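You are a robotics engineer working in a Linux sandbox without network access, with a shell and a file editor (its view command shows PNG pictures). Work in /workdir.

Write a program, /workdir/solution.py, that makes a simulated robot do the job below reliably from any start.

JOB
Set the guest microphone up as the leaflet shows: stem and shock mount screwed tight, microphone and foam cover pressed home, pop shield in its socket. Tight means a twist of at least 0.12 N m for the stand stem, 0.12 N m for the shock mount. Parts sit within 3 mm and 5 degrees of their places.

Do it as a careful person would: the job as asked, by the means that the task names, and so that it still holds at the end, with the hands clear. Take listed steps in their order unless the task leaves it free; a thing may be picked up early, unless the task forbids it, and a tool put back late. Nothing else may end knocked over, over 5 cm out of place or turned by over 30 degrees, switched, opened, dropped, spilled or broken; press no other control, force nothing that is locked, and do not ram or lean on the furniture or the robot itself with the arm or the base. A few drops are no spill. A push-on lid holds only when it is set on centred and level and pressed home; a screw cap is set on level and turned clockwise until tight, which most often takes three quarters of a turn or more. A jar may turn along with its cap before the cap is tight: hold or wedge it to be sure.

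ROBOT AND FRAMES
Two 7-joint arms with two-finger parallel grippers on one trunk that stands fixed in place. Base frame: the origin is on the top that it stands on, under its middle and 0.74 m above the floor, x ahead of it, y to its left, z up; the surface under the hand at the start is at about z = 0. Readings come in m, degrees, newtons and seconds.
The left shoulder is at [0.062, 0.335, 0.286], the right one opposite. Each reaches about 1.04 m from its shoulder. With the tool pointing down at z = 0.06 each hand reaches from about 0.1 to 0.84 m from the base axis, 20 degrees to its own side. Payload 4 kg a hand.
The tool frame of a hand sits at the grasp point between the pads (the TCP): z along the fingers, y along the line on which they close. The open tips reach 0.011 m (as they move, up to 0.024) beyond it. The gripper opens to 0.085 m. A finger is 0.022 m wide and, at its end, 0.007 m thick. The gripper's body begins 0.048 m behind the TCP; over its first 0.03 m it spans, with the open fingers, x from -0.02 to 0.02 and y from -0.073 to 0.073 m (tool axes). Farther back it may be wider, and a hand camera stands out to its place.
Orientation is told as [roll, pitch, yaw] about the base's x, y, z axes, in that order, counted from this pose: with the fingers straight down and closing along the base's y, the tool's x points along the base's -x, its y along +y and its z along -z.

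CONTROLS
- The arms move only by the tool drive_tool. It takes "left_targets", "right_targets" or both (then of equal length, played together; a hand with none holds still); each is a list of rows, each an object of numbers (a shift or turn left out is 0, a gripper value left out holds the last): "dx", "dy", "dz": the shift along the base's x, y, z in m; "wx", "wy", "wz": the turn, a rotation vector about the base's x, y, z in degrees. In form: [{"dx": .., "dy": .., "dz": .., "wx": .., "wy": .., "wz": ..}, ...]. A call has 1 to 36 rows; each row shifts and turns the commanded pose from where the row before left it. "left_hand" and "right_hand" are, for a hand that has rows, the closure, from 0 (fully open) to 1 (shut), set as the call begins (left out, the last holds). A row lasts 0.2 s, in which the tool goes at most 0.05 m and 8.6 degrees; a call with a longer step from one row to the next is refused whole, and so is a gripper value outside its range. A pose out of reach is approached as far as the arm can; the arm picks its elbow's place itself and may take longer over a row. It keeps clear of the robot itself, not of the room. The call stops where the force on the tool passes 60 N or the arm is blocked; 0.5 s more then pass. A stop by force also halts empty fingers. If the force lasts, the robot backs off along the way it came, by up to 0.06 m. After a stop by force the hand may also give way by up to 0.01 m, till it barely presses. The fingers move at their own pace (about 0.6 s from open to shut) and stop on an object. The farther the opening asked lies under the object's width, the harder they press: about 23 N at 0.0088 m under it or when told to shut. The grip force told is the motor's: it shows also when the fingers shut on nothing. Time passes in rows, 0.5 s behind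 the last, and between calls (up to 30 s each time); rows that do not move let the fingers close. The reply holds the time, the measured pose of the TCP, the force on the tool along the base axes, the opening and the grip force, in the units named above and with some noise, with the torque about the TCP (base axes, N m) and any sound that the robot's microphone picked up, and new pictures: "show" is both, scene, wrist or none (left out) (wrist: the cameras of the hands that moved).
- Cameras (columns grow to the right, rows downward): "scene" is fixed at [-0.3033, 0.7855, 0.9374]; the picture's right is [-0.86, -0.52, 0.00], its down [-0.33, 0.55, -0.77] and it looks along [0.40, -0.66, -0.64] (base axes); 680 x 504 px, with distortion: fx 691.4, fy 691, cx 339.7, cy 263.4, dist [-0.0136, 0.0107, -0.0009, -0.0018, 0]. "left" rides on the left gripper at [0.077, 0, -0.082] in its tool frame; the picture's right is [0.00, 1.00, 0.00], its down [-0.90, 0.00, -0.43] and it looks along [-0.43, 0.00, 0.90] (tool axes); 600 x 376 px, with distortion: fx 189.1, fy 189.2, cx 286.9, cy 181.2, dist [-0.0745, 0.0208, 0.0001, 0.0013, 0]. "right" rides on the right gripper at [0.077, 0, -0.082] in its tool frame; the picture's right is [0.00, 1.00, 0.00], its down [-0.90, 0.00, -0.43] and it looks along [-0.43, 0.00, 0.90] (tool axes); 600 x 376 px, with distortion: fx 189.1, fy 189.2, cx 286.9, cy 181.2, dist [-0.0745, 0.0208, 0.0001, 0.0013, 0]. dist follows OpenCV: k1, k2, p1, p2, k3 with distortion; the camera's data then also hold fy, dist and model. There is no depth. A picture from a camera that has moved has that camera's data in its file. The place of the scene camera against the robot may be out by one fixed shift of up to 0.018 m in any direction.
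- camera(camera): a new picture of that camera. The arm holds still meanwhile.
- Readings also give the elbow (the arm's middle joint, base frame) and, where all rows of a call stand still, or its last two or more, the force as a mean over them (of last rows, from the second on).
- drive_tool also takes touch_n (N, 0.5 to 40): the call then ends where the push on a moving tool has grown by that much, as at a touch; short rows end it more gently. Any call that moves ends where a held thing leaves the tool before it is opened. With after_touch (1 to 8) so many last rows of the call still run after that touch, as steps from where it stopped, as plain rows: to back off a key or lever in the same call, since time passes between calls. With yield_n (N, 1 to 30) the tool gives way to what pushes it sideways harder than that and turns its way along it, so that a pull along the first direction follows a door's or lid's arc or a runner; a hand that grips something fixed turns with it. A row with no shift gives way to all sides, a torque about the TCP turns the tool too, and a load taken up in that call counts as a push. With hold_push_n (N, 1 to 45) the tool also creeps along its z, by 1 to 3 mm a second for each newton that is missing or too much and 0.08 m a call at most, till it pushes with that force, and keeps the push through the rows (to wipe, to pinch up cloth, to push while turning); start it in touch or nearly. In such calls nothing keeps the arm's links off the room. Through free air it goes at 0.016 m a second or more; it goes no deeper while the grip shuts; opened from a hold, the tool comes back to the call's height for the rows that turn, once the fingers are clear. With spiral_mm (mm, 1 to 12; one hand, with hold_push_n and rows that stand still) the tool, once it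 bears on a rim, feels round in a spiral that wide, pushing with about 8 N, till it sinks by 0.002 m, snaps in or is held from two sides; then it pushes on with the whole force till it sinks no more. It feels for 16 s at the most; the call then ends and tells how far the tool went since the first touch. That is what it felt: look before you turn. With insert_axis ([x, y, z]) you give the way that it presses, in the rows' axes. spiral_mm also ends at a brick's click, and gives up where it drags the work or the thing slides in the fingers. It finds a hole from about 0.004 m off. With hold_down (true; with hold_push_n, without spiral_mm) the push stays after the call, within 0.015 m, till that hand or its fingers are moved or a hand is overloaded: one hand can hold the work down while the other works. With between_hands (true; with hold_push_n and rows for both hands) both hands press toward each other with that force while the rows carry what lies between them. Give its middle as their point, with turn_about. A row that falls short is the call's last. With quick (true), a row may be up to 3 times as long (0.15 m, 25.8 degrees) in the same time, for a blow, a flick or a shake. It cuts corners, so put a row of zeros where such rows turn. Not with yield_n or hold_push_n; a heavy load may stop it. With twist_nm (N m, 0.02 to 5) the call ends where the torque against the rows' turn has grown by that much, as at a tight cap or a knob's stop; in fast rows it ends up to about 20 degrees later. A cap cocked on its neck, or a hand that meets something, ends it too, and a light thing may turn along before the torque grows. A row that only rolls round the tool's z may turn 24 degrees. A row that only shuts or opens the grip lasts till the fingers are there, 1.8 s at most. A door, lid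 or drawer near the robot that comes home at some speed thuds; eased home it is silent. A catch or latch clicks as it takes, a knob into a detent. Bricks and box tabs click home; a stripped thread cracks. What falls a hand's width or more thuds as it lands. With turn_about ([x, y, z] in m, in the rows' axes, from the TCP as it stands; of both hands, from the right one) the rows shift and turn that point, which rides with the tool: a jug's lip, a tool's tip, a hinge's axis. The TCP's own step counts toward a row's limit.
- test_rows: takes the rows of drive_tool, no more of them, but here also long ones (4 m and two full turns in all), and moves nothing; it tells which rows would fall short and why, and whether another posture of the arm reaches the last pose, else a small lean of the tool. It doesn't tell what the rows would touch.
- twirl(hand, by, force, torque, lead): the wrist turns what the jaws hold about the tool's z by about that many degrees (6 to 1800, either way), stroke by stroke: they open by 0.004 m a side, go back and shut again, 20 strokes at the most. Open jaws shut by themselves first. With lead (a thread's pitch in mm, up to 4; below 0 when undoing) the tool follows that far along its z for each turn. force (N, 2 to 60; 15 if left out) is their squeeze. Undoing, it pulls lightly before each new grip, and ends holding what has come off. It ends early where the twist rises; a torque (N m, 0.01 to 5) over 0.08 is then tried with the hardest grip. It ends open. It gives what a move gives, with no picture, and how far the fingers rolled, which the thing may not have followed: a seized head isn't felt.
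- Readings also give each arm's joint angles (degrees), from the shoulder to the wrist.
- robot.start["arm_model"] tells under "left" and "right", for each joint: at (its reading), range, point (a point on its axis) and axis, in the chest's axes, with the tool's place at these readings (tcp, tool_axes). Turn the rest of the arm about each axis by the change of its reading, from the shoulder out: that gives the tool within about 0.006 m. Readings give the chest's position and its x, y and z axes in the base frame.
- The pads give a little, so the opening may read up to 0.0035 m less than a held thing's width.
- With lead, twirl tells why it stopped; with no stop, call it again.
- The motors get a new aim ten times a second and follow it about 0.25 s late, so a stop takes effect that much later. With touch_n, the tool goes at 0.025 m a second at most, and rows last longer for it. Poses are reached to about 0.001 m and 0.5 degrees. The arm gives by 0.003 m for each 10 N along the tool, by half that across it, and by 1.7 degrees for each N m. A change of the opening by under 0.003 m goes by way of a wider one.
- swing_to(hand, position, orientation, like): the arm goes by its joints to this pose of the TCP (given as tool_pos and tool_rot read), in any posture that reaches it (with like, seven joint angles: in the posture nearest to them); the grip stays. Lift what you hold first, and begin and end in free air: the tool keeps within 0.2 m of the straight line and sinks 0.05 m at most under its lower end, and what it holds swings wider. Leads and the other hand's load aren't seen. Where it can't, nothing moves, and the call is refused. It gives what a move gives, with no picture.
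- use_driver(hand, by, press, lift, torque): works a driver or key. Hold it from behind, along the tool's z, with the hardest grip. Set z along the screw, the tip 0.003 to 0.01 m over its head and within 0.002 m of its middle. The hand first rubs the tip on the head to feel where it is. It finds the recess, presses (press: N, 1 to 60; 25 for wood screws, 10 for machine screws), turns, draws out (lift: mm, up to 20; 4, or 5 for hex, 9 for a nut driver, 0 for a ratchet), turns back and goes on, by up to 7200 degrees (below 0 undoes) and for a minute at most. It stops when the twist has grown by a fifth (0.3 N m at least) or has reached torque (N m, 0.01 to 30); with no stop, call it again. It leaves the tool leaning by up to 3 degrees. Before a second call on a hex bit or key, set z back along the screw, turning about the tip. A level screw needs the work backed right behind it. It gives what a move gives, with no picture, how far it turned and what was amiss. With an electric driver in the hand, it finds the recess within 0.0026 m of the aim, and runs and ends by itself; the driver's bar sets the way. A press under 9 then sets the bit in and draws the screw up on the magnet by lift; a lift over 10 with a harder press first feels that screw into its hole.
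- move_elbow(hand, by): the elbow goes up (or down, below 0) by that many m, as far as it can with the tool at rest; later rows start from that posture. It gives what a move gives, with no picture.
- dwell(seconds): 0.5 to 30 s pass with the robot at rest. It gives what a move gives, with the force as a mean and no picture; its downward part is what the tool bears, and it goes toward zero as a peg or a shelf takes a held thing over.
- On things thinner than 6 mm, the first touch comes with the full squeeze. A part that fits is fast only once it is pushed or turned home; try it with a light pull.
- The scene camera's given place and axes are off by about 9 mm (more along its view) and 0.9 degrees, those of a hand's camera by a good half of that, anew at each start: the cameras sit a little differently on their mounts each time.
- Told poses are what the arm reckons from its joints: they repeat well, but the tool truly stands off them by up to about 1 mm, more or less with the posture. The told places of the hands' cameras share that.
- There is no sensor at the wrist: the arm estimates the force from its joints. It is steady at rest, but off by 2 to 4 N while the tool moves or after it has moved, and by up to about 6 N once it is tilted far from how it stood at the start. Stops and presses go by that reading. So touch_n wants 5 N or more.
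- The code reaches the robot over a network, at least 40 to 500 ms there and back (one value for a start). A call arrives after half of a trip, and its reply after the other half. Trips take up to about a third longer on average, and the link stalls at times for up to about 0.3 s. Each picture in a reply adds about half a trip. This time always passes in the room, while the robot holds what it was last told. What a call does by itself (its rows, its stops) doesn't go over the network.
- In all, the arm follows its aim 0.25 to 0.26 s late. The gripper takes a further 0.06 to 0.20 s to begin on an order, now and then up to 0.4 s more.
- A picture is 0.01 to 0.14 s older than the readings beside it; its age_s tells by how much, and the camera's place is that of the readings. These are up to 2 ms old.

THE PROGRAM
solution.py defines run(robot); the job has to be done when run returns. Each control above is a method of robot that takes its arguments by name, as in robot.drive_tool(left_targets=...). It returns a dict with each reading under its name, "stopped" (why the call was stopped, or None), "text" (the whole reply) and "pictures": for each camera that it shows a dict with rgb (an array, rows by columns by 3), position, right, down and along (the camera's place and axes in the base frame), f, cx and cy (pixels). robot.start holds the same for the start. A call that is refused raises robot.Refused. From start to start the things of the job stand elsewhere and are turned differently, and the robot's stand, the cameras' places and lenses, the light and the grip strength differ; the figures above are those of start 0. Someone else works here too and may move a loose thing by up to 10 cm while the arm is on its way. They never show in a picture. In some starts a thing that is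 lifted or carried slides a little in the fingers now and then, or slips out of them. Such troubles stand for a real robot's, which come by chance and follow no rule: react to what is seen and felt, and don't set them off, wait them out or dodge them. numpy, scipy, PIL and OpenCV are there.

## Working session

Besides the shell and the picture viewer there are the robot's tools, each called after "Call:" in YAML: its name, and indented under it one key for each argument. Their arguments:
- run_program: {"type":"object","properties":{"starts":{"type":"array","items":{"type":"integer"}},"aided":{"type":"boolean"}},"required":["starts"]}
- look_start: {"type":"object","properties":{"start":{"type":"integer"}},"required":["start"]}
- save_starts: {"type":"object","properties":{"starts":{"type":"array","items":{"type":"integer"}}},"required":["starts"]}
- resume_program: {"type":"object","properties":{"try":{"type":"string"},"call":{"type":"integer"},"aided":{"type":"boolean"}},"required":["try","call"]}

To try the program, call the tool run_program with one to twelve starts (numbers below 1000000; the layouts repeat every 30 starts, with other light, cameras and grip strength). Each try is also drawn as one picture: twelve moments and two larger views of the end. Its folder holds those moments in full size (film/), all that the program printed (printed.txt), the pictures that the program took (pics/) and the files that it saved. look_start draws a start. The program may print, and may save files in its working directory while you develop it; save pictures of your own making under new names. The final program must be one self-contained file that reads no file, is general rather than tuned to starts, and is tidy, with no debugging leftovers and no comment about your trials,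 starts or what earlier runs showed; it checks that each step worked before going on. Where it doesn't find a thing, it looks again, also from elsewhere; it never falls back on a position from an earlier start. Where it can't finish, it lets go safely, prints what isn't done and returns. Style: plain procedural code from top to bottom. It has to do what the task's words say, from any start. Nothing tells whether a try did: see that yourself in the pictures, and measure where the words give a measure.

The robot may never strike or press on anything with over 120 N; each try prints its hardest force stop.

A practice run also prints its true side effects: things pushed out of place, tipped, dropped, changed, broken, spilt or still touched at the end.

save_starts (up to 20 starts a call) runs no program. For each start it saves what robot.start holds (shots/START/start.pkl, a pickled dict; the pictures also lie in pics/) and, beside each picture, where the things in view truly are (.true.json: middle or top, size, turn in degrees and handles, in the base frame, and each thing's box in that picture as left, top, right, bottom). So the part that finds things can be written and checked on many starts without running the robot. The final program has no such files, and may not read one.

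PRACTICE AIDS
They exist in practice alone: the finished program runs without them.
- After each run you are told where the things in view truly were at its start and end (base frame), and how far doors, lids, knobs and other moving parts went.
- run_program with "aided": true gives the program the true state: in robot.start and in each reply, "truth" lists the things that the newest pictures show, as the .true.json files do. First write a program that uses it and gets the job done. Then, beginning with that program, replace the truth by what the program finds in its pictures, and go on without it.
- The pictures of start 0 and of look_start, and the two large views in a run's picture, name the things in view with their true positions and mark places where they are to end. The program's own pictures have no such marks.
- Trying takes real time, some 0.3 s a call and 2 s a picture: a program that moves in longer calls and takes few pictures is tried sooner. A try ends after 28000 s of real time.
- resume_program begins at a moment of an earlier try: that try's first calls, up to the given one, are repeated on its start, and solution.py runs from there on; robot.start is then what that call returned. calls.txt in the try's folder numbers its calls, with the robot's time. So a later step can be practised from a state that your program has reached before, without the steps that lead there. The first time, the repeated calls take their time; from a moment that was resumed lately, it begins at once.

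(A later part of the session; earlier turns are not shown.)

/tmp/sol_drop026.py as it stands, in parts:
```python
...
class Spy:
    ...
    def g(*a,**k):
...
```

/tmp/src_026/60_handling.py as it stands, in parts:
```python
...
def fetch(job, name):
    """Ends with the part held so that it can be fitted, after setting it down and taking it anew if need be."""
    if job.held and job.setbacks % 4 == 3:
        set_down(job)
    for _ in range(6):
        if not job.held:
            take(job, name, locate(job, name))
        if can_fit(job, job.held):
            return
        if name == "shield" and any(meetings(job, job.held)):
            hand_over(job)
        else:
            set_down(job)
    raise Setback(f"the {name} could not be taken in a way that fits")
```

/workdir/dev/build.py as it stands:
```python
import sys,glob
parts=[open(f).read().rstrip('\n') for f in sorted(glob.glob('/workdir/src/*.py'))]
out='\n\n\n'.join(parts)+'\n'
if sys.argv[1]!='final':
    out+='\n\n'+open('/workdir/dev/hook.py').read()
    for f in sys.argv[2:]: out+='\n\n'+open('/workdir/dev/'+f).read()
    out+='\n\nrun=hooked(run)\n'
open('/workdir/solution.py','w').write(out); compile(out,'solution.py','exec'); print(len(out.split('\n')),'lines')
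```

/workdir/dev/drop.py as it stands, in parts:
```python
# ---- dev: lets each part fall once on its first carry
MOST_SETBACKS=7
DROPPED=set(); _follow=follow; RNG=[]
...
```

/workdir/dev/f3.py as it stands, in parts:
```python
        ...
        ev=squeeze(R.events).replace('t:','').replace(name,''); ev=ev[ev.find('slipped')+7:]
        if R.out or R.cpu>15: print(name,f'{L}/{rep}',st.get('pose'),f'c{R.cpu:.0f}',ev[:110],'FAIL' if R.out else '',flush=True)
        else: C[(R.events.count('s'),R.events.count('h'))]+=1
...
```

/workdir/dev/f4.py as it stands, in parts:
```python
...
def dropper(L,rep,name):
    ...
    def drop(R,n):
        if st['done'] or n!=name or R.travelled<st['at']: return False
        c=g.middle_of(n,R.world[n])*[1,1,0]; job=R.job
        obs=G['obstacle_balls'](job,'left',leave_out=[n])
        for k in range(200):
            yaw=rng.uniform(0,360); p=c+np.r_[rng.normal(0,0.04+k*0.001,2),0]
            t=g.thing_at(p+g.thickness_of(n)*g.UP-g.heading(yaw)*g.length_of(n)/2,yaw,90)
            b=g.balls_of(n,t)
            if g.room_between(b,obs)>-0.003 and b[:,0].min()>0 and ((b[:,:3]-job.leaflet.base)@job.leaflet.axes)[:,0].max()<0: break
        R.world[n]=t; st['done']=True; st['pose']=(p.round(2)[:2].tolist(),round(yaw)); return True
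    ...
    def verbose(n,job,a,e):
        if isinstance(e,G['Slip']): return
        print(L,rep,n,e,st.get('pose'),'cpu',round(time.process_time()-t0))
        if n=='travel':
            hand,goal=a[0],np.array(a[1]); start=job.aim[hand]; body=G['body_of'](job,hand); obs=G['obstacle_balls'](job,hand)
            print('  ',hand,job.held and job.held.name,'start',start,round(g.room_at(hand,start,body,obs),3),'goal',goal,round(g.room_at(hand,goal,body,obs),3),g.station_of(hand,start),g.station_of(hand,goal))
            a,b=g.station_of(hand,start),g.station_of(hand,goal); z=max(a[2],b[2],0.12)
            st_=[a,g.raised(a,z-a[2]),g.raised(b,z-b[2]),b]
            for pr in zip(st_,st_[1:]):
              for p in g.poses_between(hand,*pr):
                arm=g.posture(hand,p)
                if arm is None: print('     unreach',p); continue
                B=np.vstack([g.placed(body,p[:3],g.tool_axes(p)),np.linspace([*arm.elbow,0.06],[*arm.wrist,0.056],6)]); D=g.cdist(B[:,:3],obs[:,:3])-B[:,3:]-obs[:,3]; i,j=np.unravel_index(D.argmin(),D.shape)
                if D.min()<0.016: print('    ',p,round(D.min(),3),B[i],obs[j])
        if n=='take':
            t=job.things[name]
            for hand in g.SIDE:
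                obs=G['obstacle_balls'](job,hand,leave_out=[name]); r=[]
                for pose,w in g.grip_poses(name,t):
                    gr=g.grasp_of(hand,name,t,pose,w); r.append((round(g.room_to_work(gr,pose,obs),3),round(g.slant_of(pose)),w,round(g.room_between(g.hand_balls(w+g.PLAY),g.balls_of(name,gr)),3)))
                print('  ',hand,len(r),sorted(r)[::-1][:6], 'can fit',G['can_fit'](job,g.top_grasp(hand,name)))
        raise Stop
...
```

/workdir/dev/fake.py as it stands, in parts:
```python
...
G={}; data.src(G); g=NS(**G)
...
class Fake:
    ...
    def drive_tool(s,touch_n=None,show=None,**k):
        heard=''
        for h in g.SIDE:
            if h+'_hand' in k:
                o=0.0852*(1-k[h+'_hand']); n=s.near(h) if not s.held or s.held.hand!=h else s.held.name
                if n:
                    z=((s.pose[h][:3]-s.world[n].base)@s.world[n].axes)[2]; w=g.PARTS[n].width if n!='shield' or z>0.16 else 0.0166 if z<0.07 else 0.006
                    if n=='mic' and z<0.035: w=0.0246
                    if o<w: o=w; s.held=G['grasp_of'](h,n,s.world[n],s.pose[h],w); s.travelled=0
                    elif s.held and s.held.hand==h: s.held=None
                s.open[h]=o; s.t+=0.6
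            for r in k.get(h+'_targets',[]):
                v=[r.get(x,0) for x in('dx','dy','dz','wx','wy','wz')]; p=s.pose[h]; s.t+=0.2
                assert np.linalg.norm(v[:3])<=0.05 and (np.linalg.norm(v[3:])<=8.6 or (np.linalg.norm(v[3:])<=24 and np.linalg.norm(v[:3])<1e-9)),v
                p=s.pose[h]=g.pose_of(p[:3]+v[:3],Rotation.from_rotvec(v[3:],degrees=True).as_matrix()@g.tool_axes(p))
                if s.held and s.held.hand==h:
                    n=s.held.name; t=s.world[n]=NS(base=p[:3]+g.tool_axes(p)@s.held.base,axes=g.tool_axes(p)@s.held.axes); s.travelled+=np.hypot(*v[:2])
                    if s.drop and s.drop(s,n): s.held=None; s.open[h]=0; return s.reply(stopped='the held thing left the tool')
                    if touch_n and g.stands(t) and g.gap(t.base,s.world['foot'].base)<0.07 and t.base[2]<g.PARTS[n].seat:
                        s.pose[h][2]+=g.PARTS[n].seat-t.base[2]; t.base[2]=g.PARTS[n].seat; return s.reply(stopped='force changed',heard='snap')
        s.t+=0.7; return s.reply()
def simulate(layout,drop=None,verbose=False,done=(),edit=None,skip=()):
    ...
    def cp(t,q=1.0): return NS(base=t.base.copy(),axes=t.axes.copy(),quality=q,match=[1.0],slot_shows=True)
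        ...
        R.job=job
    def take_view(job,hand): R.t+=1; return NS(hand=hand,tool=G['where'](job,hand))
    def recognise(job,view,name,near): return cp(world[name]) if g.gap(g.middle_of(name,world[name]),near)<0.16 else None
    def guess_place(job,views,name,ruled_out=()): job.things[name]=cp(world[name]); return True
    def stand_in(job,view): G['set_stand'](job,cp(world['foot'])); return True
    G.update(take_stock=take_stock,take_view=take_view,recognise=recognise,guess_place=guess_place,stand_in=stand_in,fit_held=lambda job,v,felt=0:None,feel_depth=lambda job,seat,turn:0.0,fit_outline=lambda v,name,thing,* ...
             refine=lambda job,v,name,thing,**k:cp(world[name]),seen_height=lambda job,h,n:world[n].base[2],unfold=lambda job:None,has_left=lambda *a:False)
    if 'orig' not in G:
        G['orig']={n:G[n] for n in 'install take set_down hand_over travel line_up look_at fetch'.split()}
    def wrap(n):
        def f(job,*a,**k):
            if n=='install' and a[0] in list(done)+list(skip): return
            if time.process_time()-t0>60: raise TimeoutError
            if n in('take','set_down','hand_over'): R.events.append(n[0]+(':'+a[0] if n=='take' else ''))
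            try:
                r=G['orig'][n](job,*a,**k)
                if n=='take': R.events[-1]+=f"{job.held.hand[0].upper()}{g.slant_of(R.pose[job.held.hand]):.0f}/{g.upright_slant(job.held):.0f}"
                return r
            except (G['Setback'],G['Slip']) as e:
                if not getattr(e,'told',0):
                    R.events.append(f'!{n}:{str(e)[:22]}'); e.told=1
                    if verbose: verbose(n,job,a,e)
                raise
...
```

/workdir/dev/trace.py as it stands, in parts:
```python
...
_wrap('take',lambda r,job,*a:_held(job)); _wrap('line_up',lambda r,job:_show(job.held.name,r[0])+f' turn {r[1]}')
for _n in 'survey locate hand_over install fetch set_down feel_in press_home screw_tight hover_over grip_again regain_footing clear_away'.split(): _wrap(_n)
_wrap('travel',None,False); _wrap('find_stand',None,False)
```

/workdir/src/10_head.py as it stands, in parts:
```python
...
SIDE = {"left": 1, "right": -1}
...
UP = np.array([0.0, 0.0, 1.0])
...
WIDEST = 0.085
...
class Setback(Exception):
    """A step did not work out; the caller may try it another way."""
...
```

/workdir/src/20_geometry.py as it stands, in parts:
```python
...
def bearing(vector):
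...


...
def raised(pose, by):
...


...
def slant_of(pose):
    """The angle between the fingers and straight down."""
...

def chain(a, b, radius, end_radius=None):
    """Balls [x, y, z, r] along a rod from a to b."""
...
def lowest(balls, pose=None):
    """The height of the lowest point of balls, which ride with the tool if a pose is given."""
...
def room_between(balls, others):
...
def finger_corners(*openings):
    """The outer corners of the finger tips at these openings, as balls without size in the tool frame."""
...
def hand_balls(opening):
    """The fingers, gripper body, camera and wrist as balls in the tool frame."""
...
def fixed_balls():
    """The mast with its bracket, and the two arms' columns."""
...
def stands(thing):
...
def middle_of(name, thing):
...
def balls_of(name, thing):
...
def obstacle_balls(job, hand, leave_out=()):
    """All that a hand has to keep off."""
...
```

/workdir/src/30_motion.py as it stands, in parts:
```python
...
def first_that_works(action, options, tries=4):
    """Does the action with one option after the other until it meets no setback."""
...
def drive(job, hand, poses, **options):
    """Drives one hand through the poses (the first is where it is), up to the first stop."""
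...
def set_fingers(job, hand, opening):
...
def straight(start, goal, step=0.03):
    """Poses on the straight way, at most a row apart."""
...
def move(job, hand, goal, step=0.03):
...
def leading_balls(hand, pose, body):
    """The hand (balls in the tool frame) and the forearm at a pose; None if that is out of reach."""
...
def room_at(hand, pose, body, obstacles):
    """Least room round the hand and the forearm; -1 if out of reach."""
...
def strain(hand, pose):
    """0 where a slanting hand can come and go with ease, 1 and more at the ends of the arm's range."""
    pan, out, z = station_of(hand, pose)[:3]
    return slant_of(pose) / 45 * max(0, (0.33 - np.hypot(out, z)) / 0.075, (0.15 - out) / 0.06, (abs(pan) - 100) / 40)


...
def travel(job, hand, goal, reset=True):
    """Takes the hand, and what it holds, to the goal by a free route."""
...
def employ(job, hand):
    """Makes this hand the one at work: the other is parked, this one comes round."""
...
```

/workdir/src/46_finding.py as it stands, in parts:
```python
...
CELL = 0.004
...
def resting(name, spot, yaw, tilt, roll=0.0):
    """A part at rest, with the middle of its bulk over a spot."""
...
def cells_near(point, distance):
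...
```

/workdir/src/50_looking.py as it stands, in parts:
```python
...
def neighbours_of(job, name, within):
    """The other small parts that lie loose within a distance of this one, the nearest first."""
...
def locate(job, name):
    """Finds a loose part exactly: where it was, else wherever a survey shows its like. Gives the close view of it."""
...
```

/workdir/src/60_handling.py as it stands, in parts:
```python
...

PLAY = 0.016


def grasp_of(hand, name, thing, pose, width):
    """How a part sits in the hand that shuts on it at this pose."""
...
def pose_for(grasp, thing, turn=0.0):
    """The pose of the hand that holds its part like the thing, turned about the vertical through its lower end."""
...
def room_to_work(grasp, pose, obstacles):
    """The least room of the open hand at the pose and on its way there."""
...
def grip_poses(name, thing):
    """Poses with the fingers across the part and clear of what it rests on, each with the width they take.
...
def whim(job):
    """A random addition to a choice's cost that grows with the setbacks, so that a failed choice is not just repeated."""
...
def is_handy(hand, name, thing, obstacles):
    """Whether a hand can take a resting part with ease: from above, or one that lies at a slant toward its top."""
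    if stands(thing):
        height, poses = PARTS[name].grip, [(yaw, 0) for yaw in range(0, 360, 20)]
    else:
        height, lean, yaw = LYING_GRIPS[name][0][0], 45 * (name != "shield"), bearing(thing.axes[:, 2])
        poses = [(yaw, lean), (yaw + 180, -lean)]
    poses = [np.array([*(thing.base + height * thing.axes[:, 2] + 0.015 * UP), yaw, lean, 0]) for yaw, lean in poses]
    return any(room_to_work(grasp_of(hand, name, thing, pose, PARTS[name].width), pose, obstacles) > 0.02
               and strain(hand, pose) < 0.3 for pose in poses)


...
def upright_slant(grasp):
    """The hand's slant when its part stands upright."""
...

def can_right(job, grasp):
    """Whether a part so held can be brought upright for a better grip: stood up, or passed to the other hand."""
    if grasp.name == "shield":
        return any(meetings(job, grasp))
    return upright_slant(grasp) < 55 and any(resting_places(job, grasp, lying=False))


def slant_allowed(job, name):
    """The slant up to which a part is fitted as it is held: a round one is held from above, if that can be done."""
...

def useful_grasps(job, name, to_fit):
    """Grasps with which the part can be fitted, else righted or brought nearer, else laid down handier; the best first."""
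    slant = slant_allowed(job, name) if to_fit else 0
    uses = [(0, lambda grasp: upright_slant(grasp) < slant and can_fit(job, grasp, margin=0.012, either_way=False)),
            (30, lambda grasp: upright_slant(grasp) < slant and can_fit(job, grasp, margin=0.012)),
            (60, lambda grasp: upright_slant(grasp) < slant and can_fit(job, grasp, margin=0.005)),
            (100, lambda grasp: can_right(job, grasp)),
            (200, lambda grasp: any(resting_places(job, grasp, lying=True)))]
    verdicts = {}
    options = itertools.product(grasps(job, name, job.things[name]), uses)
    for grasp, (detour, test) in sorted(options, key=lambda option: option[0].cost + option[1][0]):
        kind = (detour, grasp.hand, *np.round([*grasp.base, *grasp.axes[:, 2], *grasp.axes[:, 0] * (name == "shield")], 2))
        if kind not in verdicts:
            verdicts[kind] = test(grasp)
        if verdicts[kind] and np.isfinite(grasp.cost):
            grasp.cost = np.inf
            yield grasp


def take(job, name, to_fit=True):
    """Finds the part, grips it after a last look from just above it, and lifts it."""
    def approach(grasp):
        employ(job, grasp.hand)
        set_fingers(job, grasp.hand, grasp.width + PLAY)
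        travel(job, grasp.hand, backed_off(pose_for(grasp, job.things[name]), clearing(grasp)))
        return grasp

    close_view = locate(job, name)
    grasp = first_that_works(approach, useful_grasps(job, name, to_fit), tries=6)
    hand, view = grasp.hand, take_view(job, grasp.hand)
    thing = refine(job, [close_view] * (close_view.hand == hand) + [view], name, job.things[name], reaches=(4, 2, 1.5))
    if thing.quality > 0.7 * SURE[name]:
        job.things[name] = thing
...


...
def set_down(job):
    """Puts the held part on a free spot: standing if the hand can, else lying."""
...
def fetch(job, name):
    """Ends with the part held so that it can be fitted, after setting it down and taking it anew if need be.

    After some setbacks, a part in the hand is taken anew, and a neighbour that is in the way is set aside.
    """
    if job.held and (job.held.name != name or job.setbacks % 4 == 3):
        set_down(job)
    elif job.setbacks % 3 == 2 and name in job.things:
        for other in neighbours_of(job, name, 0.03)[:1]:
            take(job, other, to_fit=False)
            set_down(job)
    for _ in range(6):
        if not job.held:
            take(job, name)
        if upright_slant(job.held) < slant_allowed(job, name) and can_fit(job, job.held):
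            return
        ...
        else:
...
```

```bash
cd /workdir/dev; cat f4.py; cat > f5.py <<'E'
from f4 import *
name,L,rep=sys.argv[1],int(sys.argv[2]),int(sys.argv[3]); order=list(g.PARTS)[1:]
ug=G['useful_grasps']; n=[0]
def spy(job,nm,to_fit):
    n[0]+=1
    if n[0]==int(sys.argv[4]):
        t=job.things[nm]; print('thing',g.middle_of(nm,t).round(3),t.axes.round(2).tolist()); print({k:g.middle_of(k,v).round(3).tolist() for k,v in job.things.items()})
        gs=sorted(G['grasps'](job,nm,t),key=lambda x:x.cost)
        for x in gs[:25]:
            p=g.pose_for(x,t); print(x.hand,round(x.cost),p.round(3),'up',round(g.upright_slant(x)),'room',round(G['room_to_work'](x,p,G['obstacle_balls'](job,x.hand,[nm])),3),'right',G['can_right'](job,x))
        sys.exit()
    return ug(job,nm,to_fit)
G['useful_grasps']=spy; np.set_printoptions(suppress=True)
drop,st=dropper(L,rep,name); R=simulate(L,drop=drop,done=order[:order.index(name)],skip=order[order.index(name)+1:])
E
python f5.py stem 16 0 4; python f5.py stem 11 0 2
```

```text
from fake import *
import os,cv2
np.set_printoptions(precision=3,suppress=True,linewidth=200)
def dropper(L,rep,name):
    rng=np.random.default_rng(L*10+rep); st=dict(done=False,at=rng.uniform(0.02,0.22))
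    def drop(R,n):
        if st['done'] or n!=name or R.travelled<st['at']: return False
        c=g.middle_of(n,R.world[n])*[1,1,0]; job=R.job
        obs=G['obstacle_balls'](job,'left',leave_out=[n])
        for k in range(200):
            yaw=rng.uniform(0,360); p=c+np.r_[rng.normal(0,0.04+k*0.001,2),0]
            t=g.thing_at(p+g.thickness_of(n)*g.UP-g.heading(yaw)*g.length_of(n)/2,yaw,90)
            b=g.balls_of(n,t)
            if g.room_between(b,obs)>-0.003 and b[:,0].min()>0 and ((b[:,:3]-job.leaflet.base)@job.leaflet.axes)[:,0].max()<0: break
        R.world[n]=t; st['done']=True; st['pose']=(p.round(2)[:2].tolist(),round(yaw)); return True
    return drop,st
class Stop(Exception): pass
if __name__=='__main__':
  name=os.environ.get('P','shield'); order=list(g.PARTS)[1:]
  for a in sys.argv[1:]:
    L,rep=map(int,a.split('/')); drop,st=dropper(L,rep,name)
    def verbose(n,job,a,e):
        if isinstance(e,G['Slip']): return
        print(L,rep,n,e,st.get('pose'),'cpu',round(time.process_time()-t0))
        if n=='travel':
            hand,goal=a[0],np.array(a[1]); start=job.aim[hand]; body=G['body_of'](job,hand); obs=G['obstacle_balls'](job,hand)
            print('  ',hand,job.held and job.held.name,'start',start,round(g.room_at(hand,start,body,obs),3),'goal',goal,round(g.room_at(hand,goal,body,obs),3),g.station_of(hand,start),g.station_of(hand,goal))
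            a,b=g.station_of(hand,start),g.station_of(hand,goal); z=max(a[2],b[2],0.12)
            st_=[a,g.raised(a,z-a[2]),g.raised(b,z-b[2]),b]
            for pr in zip(st_,st_[1:]):
              for p in g.poses_between(hand,*pr):
                arm=g.posture(hand,p)
                if arm is None: print('     unreach',p); continue
                B=np.vstack([g.placed(body,p[:3],g.tool_axes(p)),np.linspace([*arm.elbow,0.06],[*arm.wrist,0.056],6)]); D=g.cdist(B[:,:3],obs[:,:3])-B[:,3:]-obs[:,3]; i,j=np.unravel_index(D.argmin(),D.shape)
                if D.min()<0.016: print('    ',p,round(D.min(),3),B[i],obs[j])
        if n=='take':
            t=job.things[name]
            for hand in g.SIDE:
                obs=G['obstacle_balls'](job,hand,leave_out=[name]); r=[]
                for pose,w in g.grip_poses(name,t):
                    gr=g.grasp_of(hand,name,t,pose,w); r.append((round(g.room_to_work(gr,pose,obs),3),round(g.slant_of(pose)),w,round(g.room_between(g.hand_balls(w+g.PLAY),g.balls_of(name,gr)),3)))
                print('  ',hand,len(r),sorted(r)[::-1][:6], 'can fit',G['can_fit'](job,g.top_grasp(hand,name)))
        raise Stop
    t0=time.process_time()
    try: simulate(L,drop=drop,done=order[:order.index(name)],verbose=verbose); print(L,rep,'ok',round(time.process_time()-t0))
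    except Stop: pass
thing [0.344 0.248 0.01 ] [[0.0, 0.87, -0.5], [0.0, -0.5, -0.87], [-1.0, -0.0, -0.0]]
{'foot': [0.233, -0.246, 0.019], 'mount': [0.292, -0.023, 0.024], 'mic': [0.298, -0.422, 0.058], 'foam': [0.05, -0.172, 0.027], 'shield': [0.168, -0.507, 0.128], 'stem': [0.344, 0.248, 0.01]}
right 2 [   0.34     0.24     0.024 -120.       0.       0.   ] up 90 room 0.056 right False
right 8 [   0.34     0.24     0.029 -120.       0.       0.   ] up 90 room 0.057 right False
right 9 [   0.347    0.253    0.024 -120.       0.       0.   ] up 90 room 0.06 right False
right 13 [   0.347    0.253    0.029 -120.       0.       0.   ] up 90 room 0.06 right False
left 16 [   0.34     0.24     0.024 -120.       0.       0.   ] up 90 room 0.056 right False
right 19 [   0.356    0.269    0.024 -120.       0.       0.   ] up 90 room 0.06 right False
right 19 [   0.356    0.269    0.029 -120.       0.       0.   ] up 90 room 0.06 right False
right 19 [   0.34     0.24     0.026 -120.      15.       0.   ] up 75 room 0.049 right False
left 19 [ 0.34   0.24   0.024 60.    -0.     0.   ] up 90 room 0.056 right False
left 21 [   0.34     0.24     0.029 -120.       0.       0.   ] up 90 room 0.057 right False
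left 23 [   0.347    0.253    0.024 -120.       0.       0.   ] up 90 room 0.06 right False
right 23 [   0.337    0.236    0.029 -120.      15.       0.   ] up 75 room 0.047 right False
right 25 [   0.345    0.249    0.029 -120.      15.       0.   ] up 75 room 0.055 right False
left 25 [ 0.34   0.24   0.029 60.    -0.     0.   ] up 90 room 0.057 right False
right 25 [   0.347    0.253    0.026 -120.      15.       0.   ] up 75 room 0.057 right False
left 26 [ 0.347  0.253  0.024 60.    -0.     0.   ] up 90 room 0.06 right False
left 27 [   0.347    0.253    0.029 -120.       0.       0.   ] up 90 room 0.06 right False
left 30 [ 0.347  0.253  0.029 60.    -0.     0.   ] up 90 room 0.06 right False
left 32 [   0.356    0.269    0.024 -120.       0.       0.   ] up 90 room 0.06 right False
left 32 [   0.356    0.269    0.029 -120.       0.       0.   ] up 90 room 0.06 right False
right 34 [   0.356    0.269    0.026 -120.      15.       0.   ] up 75 room 0.06 right False
right 34 [   0.354    0.265    0.029 -120.      15.       0.   ] up 75 room 0.06 right False
left 35 [   0.34     0.24     0.026 -120.     -15.       0.   ] up 105 room 0.06 right False
left 36 [ 0.356  0.269  0.024 60.    -0.     0.   ] up 90 room 0.06 right False
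left 36 [ 0.356  0.269  0.029 60.    -0.     0.   ] up 90 room 0.06 right False
thing [0.198 0.034 0.012] [[-0.0, 0.08, -1.0], [-0.0, -1.0, -0.08], [-1.0, 0.0, 0.0]]
{'foot': [0.21, 0.119, 0.019], 'mount': [0.328, 0.303, 0.024], 'mic': [0.419, -0.134, 0.019], 'foam': [0.219, -0.067, 0.027], 'shield': [0.276, -0.287, 0.128], 'stem': [0.198, 0.034, 0.012]}
```

```bash
cd /workdir/dev; sed -i 's/for x in gs\[:25\]:/for x in [x for x in gs if g.upright_slant(x)<55][:12]:/' f5.py; python f5.py stem 16 0 4;  python f5.py stem 22 0 4
```

```text
thing [0.344 0.248 0.01 ] [[0.0, 0.87, -0.5], [0.0, -0.5, -0.87], [-1.0, -0.0, -0.0]]
{'foot': [0.233, -0.246, 0.019], 'mount': [0.292, -0.023, 0.024], 'mic': [0.298, -0.422, 0.058], 'foam': [0.05, -0.172, 0.027], 'shield': [0.168, -0.507, 0.128], 'stem': [0.344, 0.248, 0.01]}
right 123 [   0.347    0.253    0.029 -120.      45.      15.   ] up 45 room 0.05 right True
right 125 [  0.347   0.253   0.029  60.    -45.    -15.   ] up 45 room 0.032 right True
right 129 [   0.356    0.269    0.029 -120.      45.      15.   ] up 45 room 0.06 right False
left 131 [   0.34     0.24     0.029 -120.      45.     -15.   ] up 45 room 0.022 right True
right 131 [  0.356   0.269   0.029  60.    -45.    -15.   ] up 45 room 0.04 right False
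left 131 [  0.34    0.24    0.029  60.    -45.     15.   ] up 45 room 0.022 right True
left 136 [   0.347    0.253    0.029 -120.      45.     -15.   ] up 45 room 0.024 right True
left 136 [  0.347   0.253   0.029  60.    -45.     15.   ] up 45 room 0.024 right True
left 142 [   0.356    0.269    0.029 -120.      45.     -15.   ] up 45 room 0.026 right False
left 142 [  0.356   0.269   0.029  60.    -45.     15.   ] up 45 room 0.026 right False
left 184 [   0.34     0.24     0.029 -120.      45.      15.   ] up 45 room 0.041 right True
left 184 [  0.34    0.24    0.029  60.    -45.    -15.   ] up 45 room 0.026 right True
thing [0.372 0.528 0.01 ] [[0.0, -0.87, 0.5], [-0.0, 0.5, 0.87], [-1.0, -0.0, 0.0]]
{'foot': [0.231, 0.029, 0.019], 'mount': [0.272, 0.218, 0.024], 'mic': [0.363, -0.232, 0.058], 'foam': [0.161, 0.211, 0.027], 'shield': [0.134, -0.223, 0.128], 'stem': [0.372, 0.528, 0.01]}
left 115 [   0.377    0.536    0.029 -120.     -45.      15.   ] up 45 room 0.06 right True
left 116 [   0.377    0.536    0.029 -120.     -45.     -15.   ] up 45 room 0.06 right True
left 121 [   0.369    0.523    0.029 -120.     -45.      15.   ] up 45 room 0.06 right True
left 121 [   0.369    0.523    0.029 -120.     -45.     -15.   ] up 45 room 0.06 right True
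left 122 [ 0.377  0.536  0.029 60.    45.    15.   ] up 45 room 0.06 right True
left 127 [   0.36     0.507    0.029 -120.     -45.      15.   ] up 45 room 0.058 right False
left 127 [   0.36     0.507    0.029 -120.     -45.     -15.   ] up 45 room 0.059 right False
left 127 [ 0.369  0.523  0.029 60.    45.    15.   ] up 45 room 0.06 right True
left 133 [ 0.36   0.507  0.029 60.    45.    15.   ] up 45 room 0.059 right False
```

```bash
cd /workdir/dev; python - <<'E'
from fake import *
np.set_printoptions(suppress=True,precision=4)
t=g.resting('stem',np.array([0.344,0.248,-0.0015]),-120,90)
for p,w in g.grip_poses('stem',t):
    gr=g.grasp_of('right','stem',t,p,w)
    if 40<g.upright_slant(gr)<55 and abs(p[5])<16: print(p,round(g.upright_slant(gr)),round(g.room_between(g.hand_balls(w+g.PLAY),g.balls_of('stem',gr)),4),g.room_to_work(gr,p,g.fixed_balls()))
print(g.lowest(g.balls_of('stem',t)))
E
```

```text
[   0.3395    0.2402    0.0241 -120.       45.        0.    ] 45 0.0076 -1.0
[   0.3328    0.2286    0.0234 -120.       45.        0.    ] 45 0.0075 -1.0
[   0.3395    0.2402    0.0289 -120.       45.       15.    ] 45 0.0024 -1.0
[  0.3395   0.2402   0.0289  60.     -45.      15.    ] 45 0.0024 -1.0
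[  0.3395   0.2402   0.0241  60.     -45.       0.    ] 45 0.0076 -1.0
[  0.3328   0.2286   0.0234  60.     -45.       0.    ] 45 0.0075 -1.0
[  0.3395   0.2402   0.0289  60.     -45.     -15.    ] 45 0.0024 -1.0
[   0.3395    0.2402    0.0289 -120.       45.      -15.    ] 45 0.0024 -1.0
[   0.347     0.2532    0.0241 -120.       45.        0.    ] 45 0.0075 -1.0
[   0.3403    0.2416    0.0234 -120.       45.        0.    ] 45 0.0077 -1.0
[   0.347     0.2532    0.0289 -120.       45.       15.    ] 45 0.0028 0.06
[  0.347    0.2532   0.0289  60.     -45.      15.    ] 45 0.0028 -1.0
[  0.347    0.2532   0.0241  60.     -45.       0.    ] 45 0.0075 -1.0
[  0.3403   0.2416   0.0234  60.     -45.       0.    ] 45 0.0077 -1.0
[  0.347    0.2532   0.0289  60.     -45.     -15.    ] 45 0.0028 0.06
[   0.347     0.2532    0.0289 -120.       45.      -15.    ] 45 0.0028 -1.0
[   0.356     0.2688    0.0241 -120.       45.        0.    ] 45 0.0079 -1.0
[   0.3493    0.2572    0.0234 -120.       45.        0.    ] 45 0.0075 -1.0
[   0.356     0.2688    0.0289 -120.       45.       15.    ] 45 0.0027 0.06
[  0.356    0.2688   0.0289  60.     -45.      15.    ] 45 0.0027 -1.0
[  0.356    0.2688   0.0241  60.     -45.       0.    ] 45 0.0079 -1.0
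[  0.3493   0.2572   0.0234  60.     -45.       0.    ] 45 0.0075 -1.0
[  0.356    0.2688   0.0289  60.     -45.     -15.    ] 45 0.0027 0.06
[   0.356     0.2688    0.0289 -120.       45.      -15.    ] 45 0.0027 -1.0
-0.0014999999999999996
```

```bash
cd /workdir; python - <<'E'
import sys; sys.path.insert(0,'/workdir/dev'); from ed import sub
sub('30_motion.py','''    return slant_of(pose) / 45 * max(0, (0.33 - np.hypot(out, z)) / 0.075, (0.15 - out) / 0.06, (abs(pan) - 100) / 40)
''','''    span = np.hypot(out, z)
    return slant_of(pose) / 45 * max(0, (0.33 - span) / 0.075, (span - 0.68) / 0.08, (0.15 - out) / 0.06, (abs(pan) - 100) / 40)
''')
sub('60_handling.py','height * thing.axes[:, 2] + 0.015 * UP), yaw, lean, 0])','height * thing.axes[:, 2] + 0.011 * UP), yaw, lean, 0])')
sub('60_handling.py','def useful_grasps(job, name, to_fit):','def useful_grasps(job, name, times_taken):')
sub('60_handling.py','    slant = slant_allowed(job, name) if to_fit else 0\n','    slant = slant_allowed(job, name)\n')
sub('60_handling.py','(200, lambda grasp: any(resting_places','(200 + 50 * times_taken, lambda grasp: any(resting_places')
sub('60_handling.py','''def take(job, name, to_fit=True):
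    """Finds the part, grips it after a last look from just above it, and lifts it."""
''','''def shoves(job, name):
    """Ways to push a part along the table toward more room with the shut fingers, the best first: (hand, from, to)."""
    balls, body = balls_of(name, job.things[name]), hand_balls(0)
    low = balls[balls[:, 2] < lowest(balls) + 0.03]
    middle = low[:, :3].mean(axis=0) * [1, 1, 0]
    options = []
    for hand in SIDE:
        obstacles = obstacle_balls(job, hand, leave_out=[name])
        for way in map(heading, range(0, 360, 15)):
            rooms = [room_between(balls + [*(way * far), 0], obstacles) for far in np.linspace(0, SHOVE, 6)]
            if min(rooms) < min(rooms[0] - 0.003, 0.002) or job.table[cells_near(middle + SHOVE * way, CELL)].min(initial=1) < 0.07:
                continue
            behind = middle - way * (((middle - low[:, :3]) @ way + low[:, 3]).max() + 0.018)
            for turn, lean, z in itertools.product(range(0, 360, 90), (0, 30, -30), (0.003, 0.014)):
                start = np.array([*behind[:2], 0, bearing(way) + turn, lean, 0])
                start[2] = z - lowest(finger_corners(0), start)
                end = start + [*((SHOVE + 0.007) * way), 0, 0, 0]
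                poses = [raised(start, 0.06), raised(end, 0.06), *np.linspace(start, end, 3)]
                room = min(room_at(hand, pose, body, obstacles) for pose in poses)
                if room > 0 and min(room_between(leading_balls(hand, pose, body), balls) for pose in poses[::2][:2]) > 0:
                    merit = min(rooms[-1], 0.05) + 2 * min(room, 0.01) - z - 0.0002 * abs(lean) - 0.005 * whim(job)
                    options.append((merit + 0.005 * (hand == job.busy), hand, start, end))
    return [option[1:] for option in sorted(options, key=lambda option: -option[0])]


def shove(job, name):
    """Pushes a part that lies too close to something to be taken a little way off."""
    def approach(option):
        employ(job, option[0])
        set_fingers(job, option[0], 0)
        travel(job, option[0], raised(option[1], 0.06))
        return option

    hand, start, end = first_that_works(approach, shoves(job, name))
    if not drive(job, hand, straight(job.aim[hand], start, 0.005), touch_n=8)["stopped"]:
        drive(job, hand, straight(start, end, 0.005), touch_n=8)
        job.things[name].base = job.things[name].base + (job.aim[hand] - start)[:3] * [0.9, 0.9, 0]
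    move(job, hand, job.aim[hand] + [*(0.05 * (start - end)[:3] + 0.06 * UP), 0, 0, 0], 0.01)
    set_fingers(job, hand, WIDEST)


def take(job, name, times_taken):
    """Finds the part, grips it after a last look from just above it, and lifts it."""
''')
sub('60_handling.py','''    grasp = first_that_works(approach, useful_grasps(job, name, to_fit), tries=6)
''','''    options = useful_grasps(job, name, times_taken)
    best = next(options, None)
    if not stands_in_block(job, name) and (best is None or job.setbacks % 4 == 2 and is_hemmed_in(job, name)):
        shove(job, name)
        raise Setback(f"the {name} had to be pushed clear first")
    grasp = first_that_works(approach, itertools.chain([best] * bool(best), options), tries=6)
''')
sub('60_handling.py','''    elif job.setbacks % 3 == 2 and name in job.things:
        for other in neighbours_of(job, name, 0.03)[:1]:
            take(job, other, to_fit=False)
            set_down(job)
    for _ in range(6):
        if not job.held:
            take(job, name)
''','''    for times_taken in range(6):
        if not job.held:
            take(job, name, times_taken)
''')
sub('60_handling.py','if job.held and (job.held.name != name or job.setbacks % 4 == 3):','if job.held and job.setbacks % 4 == 3:')
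sub('60_handling.py','''if need be.

    After some setbacks, a part in the hand is taken anew, and a neighbour that is in the way is set aside.
    """''','''if need be."""''')
sub('60_handling.py','PLAY = 0.016\n','PLAY = 0.016\nSHOVE = 0.06\n')
E
sed -n '/^def take(/,/^def close_on/p' src/60_handling.py
```

```text
def take(job, name, times_taken):
    """Finds the part, grips it after a last look from just above it, and lifts it."""
    def approach(grasp):
        employ(job, grasp.hand)
        set_fingers(job, grasp.hand, grasp.width + PLAY)
        travel(job, grasp.hand, backed_off(pose_for(grasp, job.things[name]), clearing(grasp)))
        return grasp

    close_view = locate(job, name)
    options = useful_grasps(job, name, times_taken)
    best = next(options, None)
    if not stands_in_block(job, name) and (best is None or job.setbacks % 4 == 2 and is_hemmed_in(job, name)):
        shove(job, name)
        raise Setback(f"the {name} had to be pushed clear first")
    grasp = first_that_works(approach, itertools.chain([best] * bool(best), options), tries=6)
    hand, view = grasp.hand, take_view(job, grasp.hand)
    thing = refine(job, [close_view] * (close_view.hand == hand) + [view], name, job.things[name], reaches=(4, 2, 1.5))
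    if thing.quality > 0.7 * SURE[name]:
        job.things[name] = thing
    elif job.setbacks < 2 or has_left(job, view, name):
        raise Setback(f"the {name} is no longer where it was")
    job.failed_grips.append(job.aim[hand])
    job.held = close_on(job, grasp, job.things[name])
    del job.things[name], job.failed_grips[-1]
    move(job, hand, raised(job.aim[hand], 0.045), 0.008)


def close_on(job, grasp, thing):
```

```bash
cd /workdir; python - <<'E'
import sys; sys.path.insert(0,'/workdir/dev'); from ed import sub
sub('60_handling.py','''    options = useful_grasps(job, name, times_taken)
    best = next(options, None)
    if not stands_in_block(job, name) and (best is None or job.setbacks % 4 == 2 and is_hemmed_in(job, name)):
        shove(job, name)
        raise Setback(f"the {name} had to be pushed clear first")
    grasp = first_that_works(approach, itertools.chain([best] * bool(best), options), tries=6)
''','''    grasp = first_that_works(approach, useful_grasps(job, name, times_taken), tries=6)
''')
sub('60_handling.py','''    """Pushes a part that lies too close to something to be taken a little way off."""
    def approach(option):
        employ(job, option[0])
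        set_fingers(job, option[0], 0)
        travel(job, option[0], raised(option[1], 0.06))
        return option

''','''    """Pushes a part a little way off, if it lies close to something."""
    def approach(option):
        employ(job, option[0])
        set_fingers(job, option[0], 0)
        travel(job, option[0], raised(option[1], 0.06))
        return option

    locate(job, name)
    room = room_between(balls_of(name, job.things[name]), obstacle_balls(job, job.busy, leave_out=[name]))
    if room > 0.025 or name == "shield" and stands(job.things[name]):
        return
''')
sub('60_handling.py','''    """Ends with the part held so that it can be fitted, after setting it down and taking it anew if need be."""
    if job.held and job.setbacks % 4 == 3:
        set_down(job)
''','''    """Ends with the part held so that it can be fitted, after setting it down and taking it anew if need be.

    Every few setbacks, the part is first given a new place to be taken from.
    """
    if job.setbacks % 4 == 3 and job.held:
        set_down(job)
    elif job.setbacks % 4 == 3:
        shove(job, name)
''')
p='/workdir/dev/fake.py'; s=open(p).read()
s=s.replace("'install take set_down hand_over travel line_up look_at fetch'","'install take set_down hand_over travel line_up look_at fetch shove'")
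s=s.replace("if n in('take','set_down','hand_over'): R.events.append(n[0]","if n=='shove': R.events.append('SHOVE')\n            if n in('take','set_down','hand_over'): R.events.append(n[0]")
s=s.replace("                if n=='take': R.events[-1]+=","                if n=='shove': world[a[0]]=cp(job.things[a[0]])\n                if n=='take': R.events[-1]+=")
s=s.replace("if o<w: o=w;","if o<w and s.open[h]>=w-1e-6: o=w;")
open(p,'w').write(s)
p='/workdir/dev/trace.py'; s=open(p).read()
s=s.replace("'survey locate hand_over","'shove reset_posture find_socket survey locate hand_over")
open(p,'w').write(s)
E
cd dev; sed -i 's/ev\[:110\]/ev[:190]/' f3.py; sed -i 's/if R.out or R.cpu>15:/if R.out or R.cpu>20 or "SHOVE" in ev:/' f3.py; time P=stem N=1 ./par.sh f3.py 11 16 22 3 | cut -c1-260
```

```text
stem 11/0 ([0.2, 0.03], 184) c7  out o  !take:no way to do it within  !take:no way to do it within SHOVE R0/90 s R45/45 s R0/0 
stem {(2, 0): 1}
stem {(2, 0): 2}
real	0m14.828s
user	0m27.030s
sys	0m0.323s
```

```bash
cd /workdir; sed -i 's/^MOST_SETBACKS=7/MOST_SETBACKS=9/' dev/drop.py; python dev/build.py dev trace.py drop.py; python -c "import ast;ast.parse(open('solution.py').read())"
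```

```text
2328 lines
```

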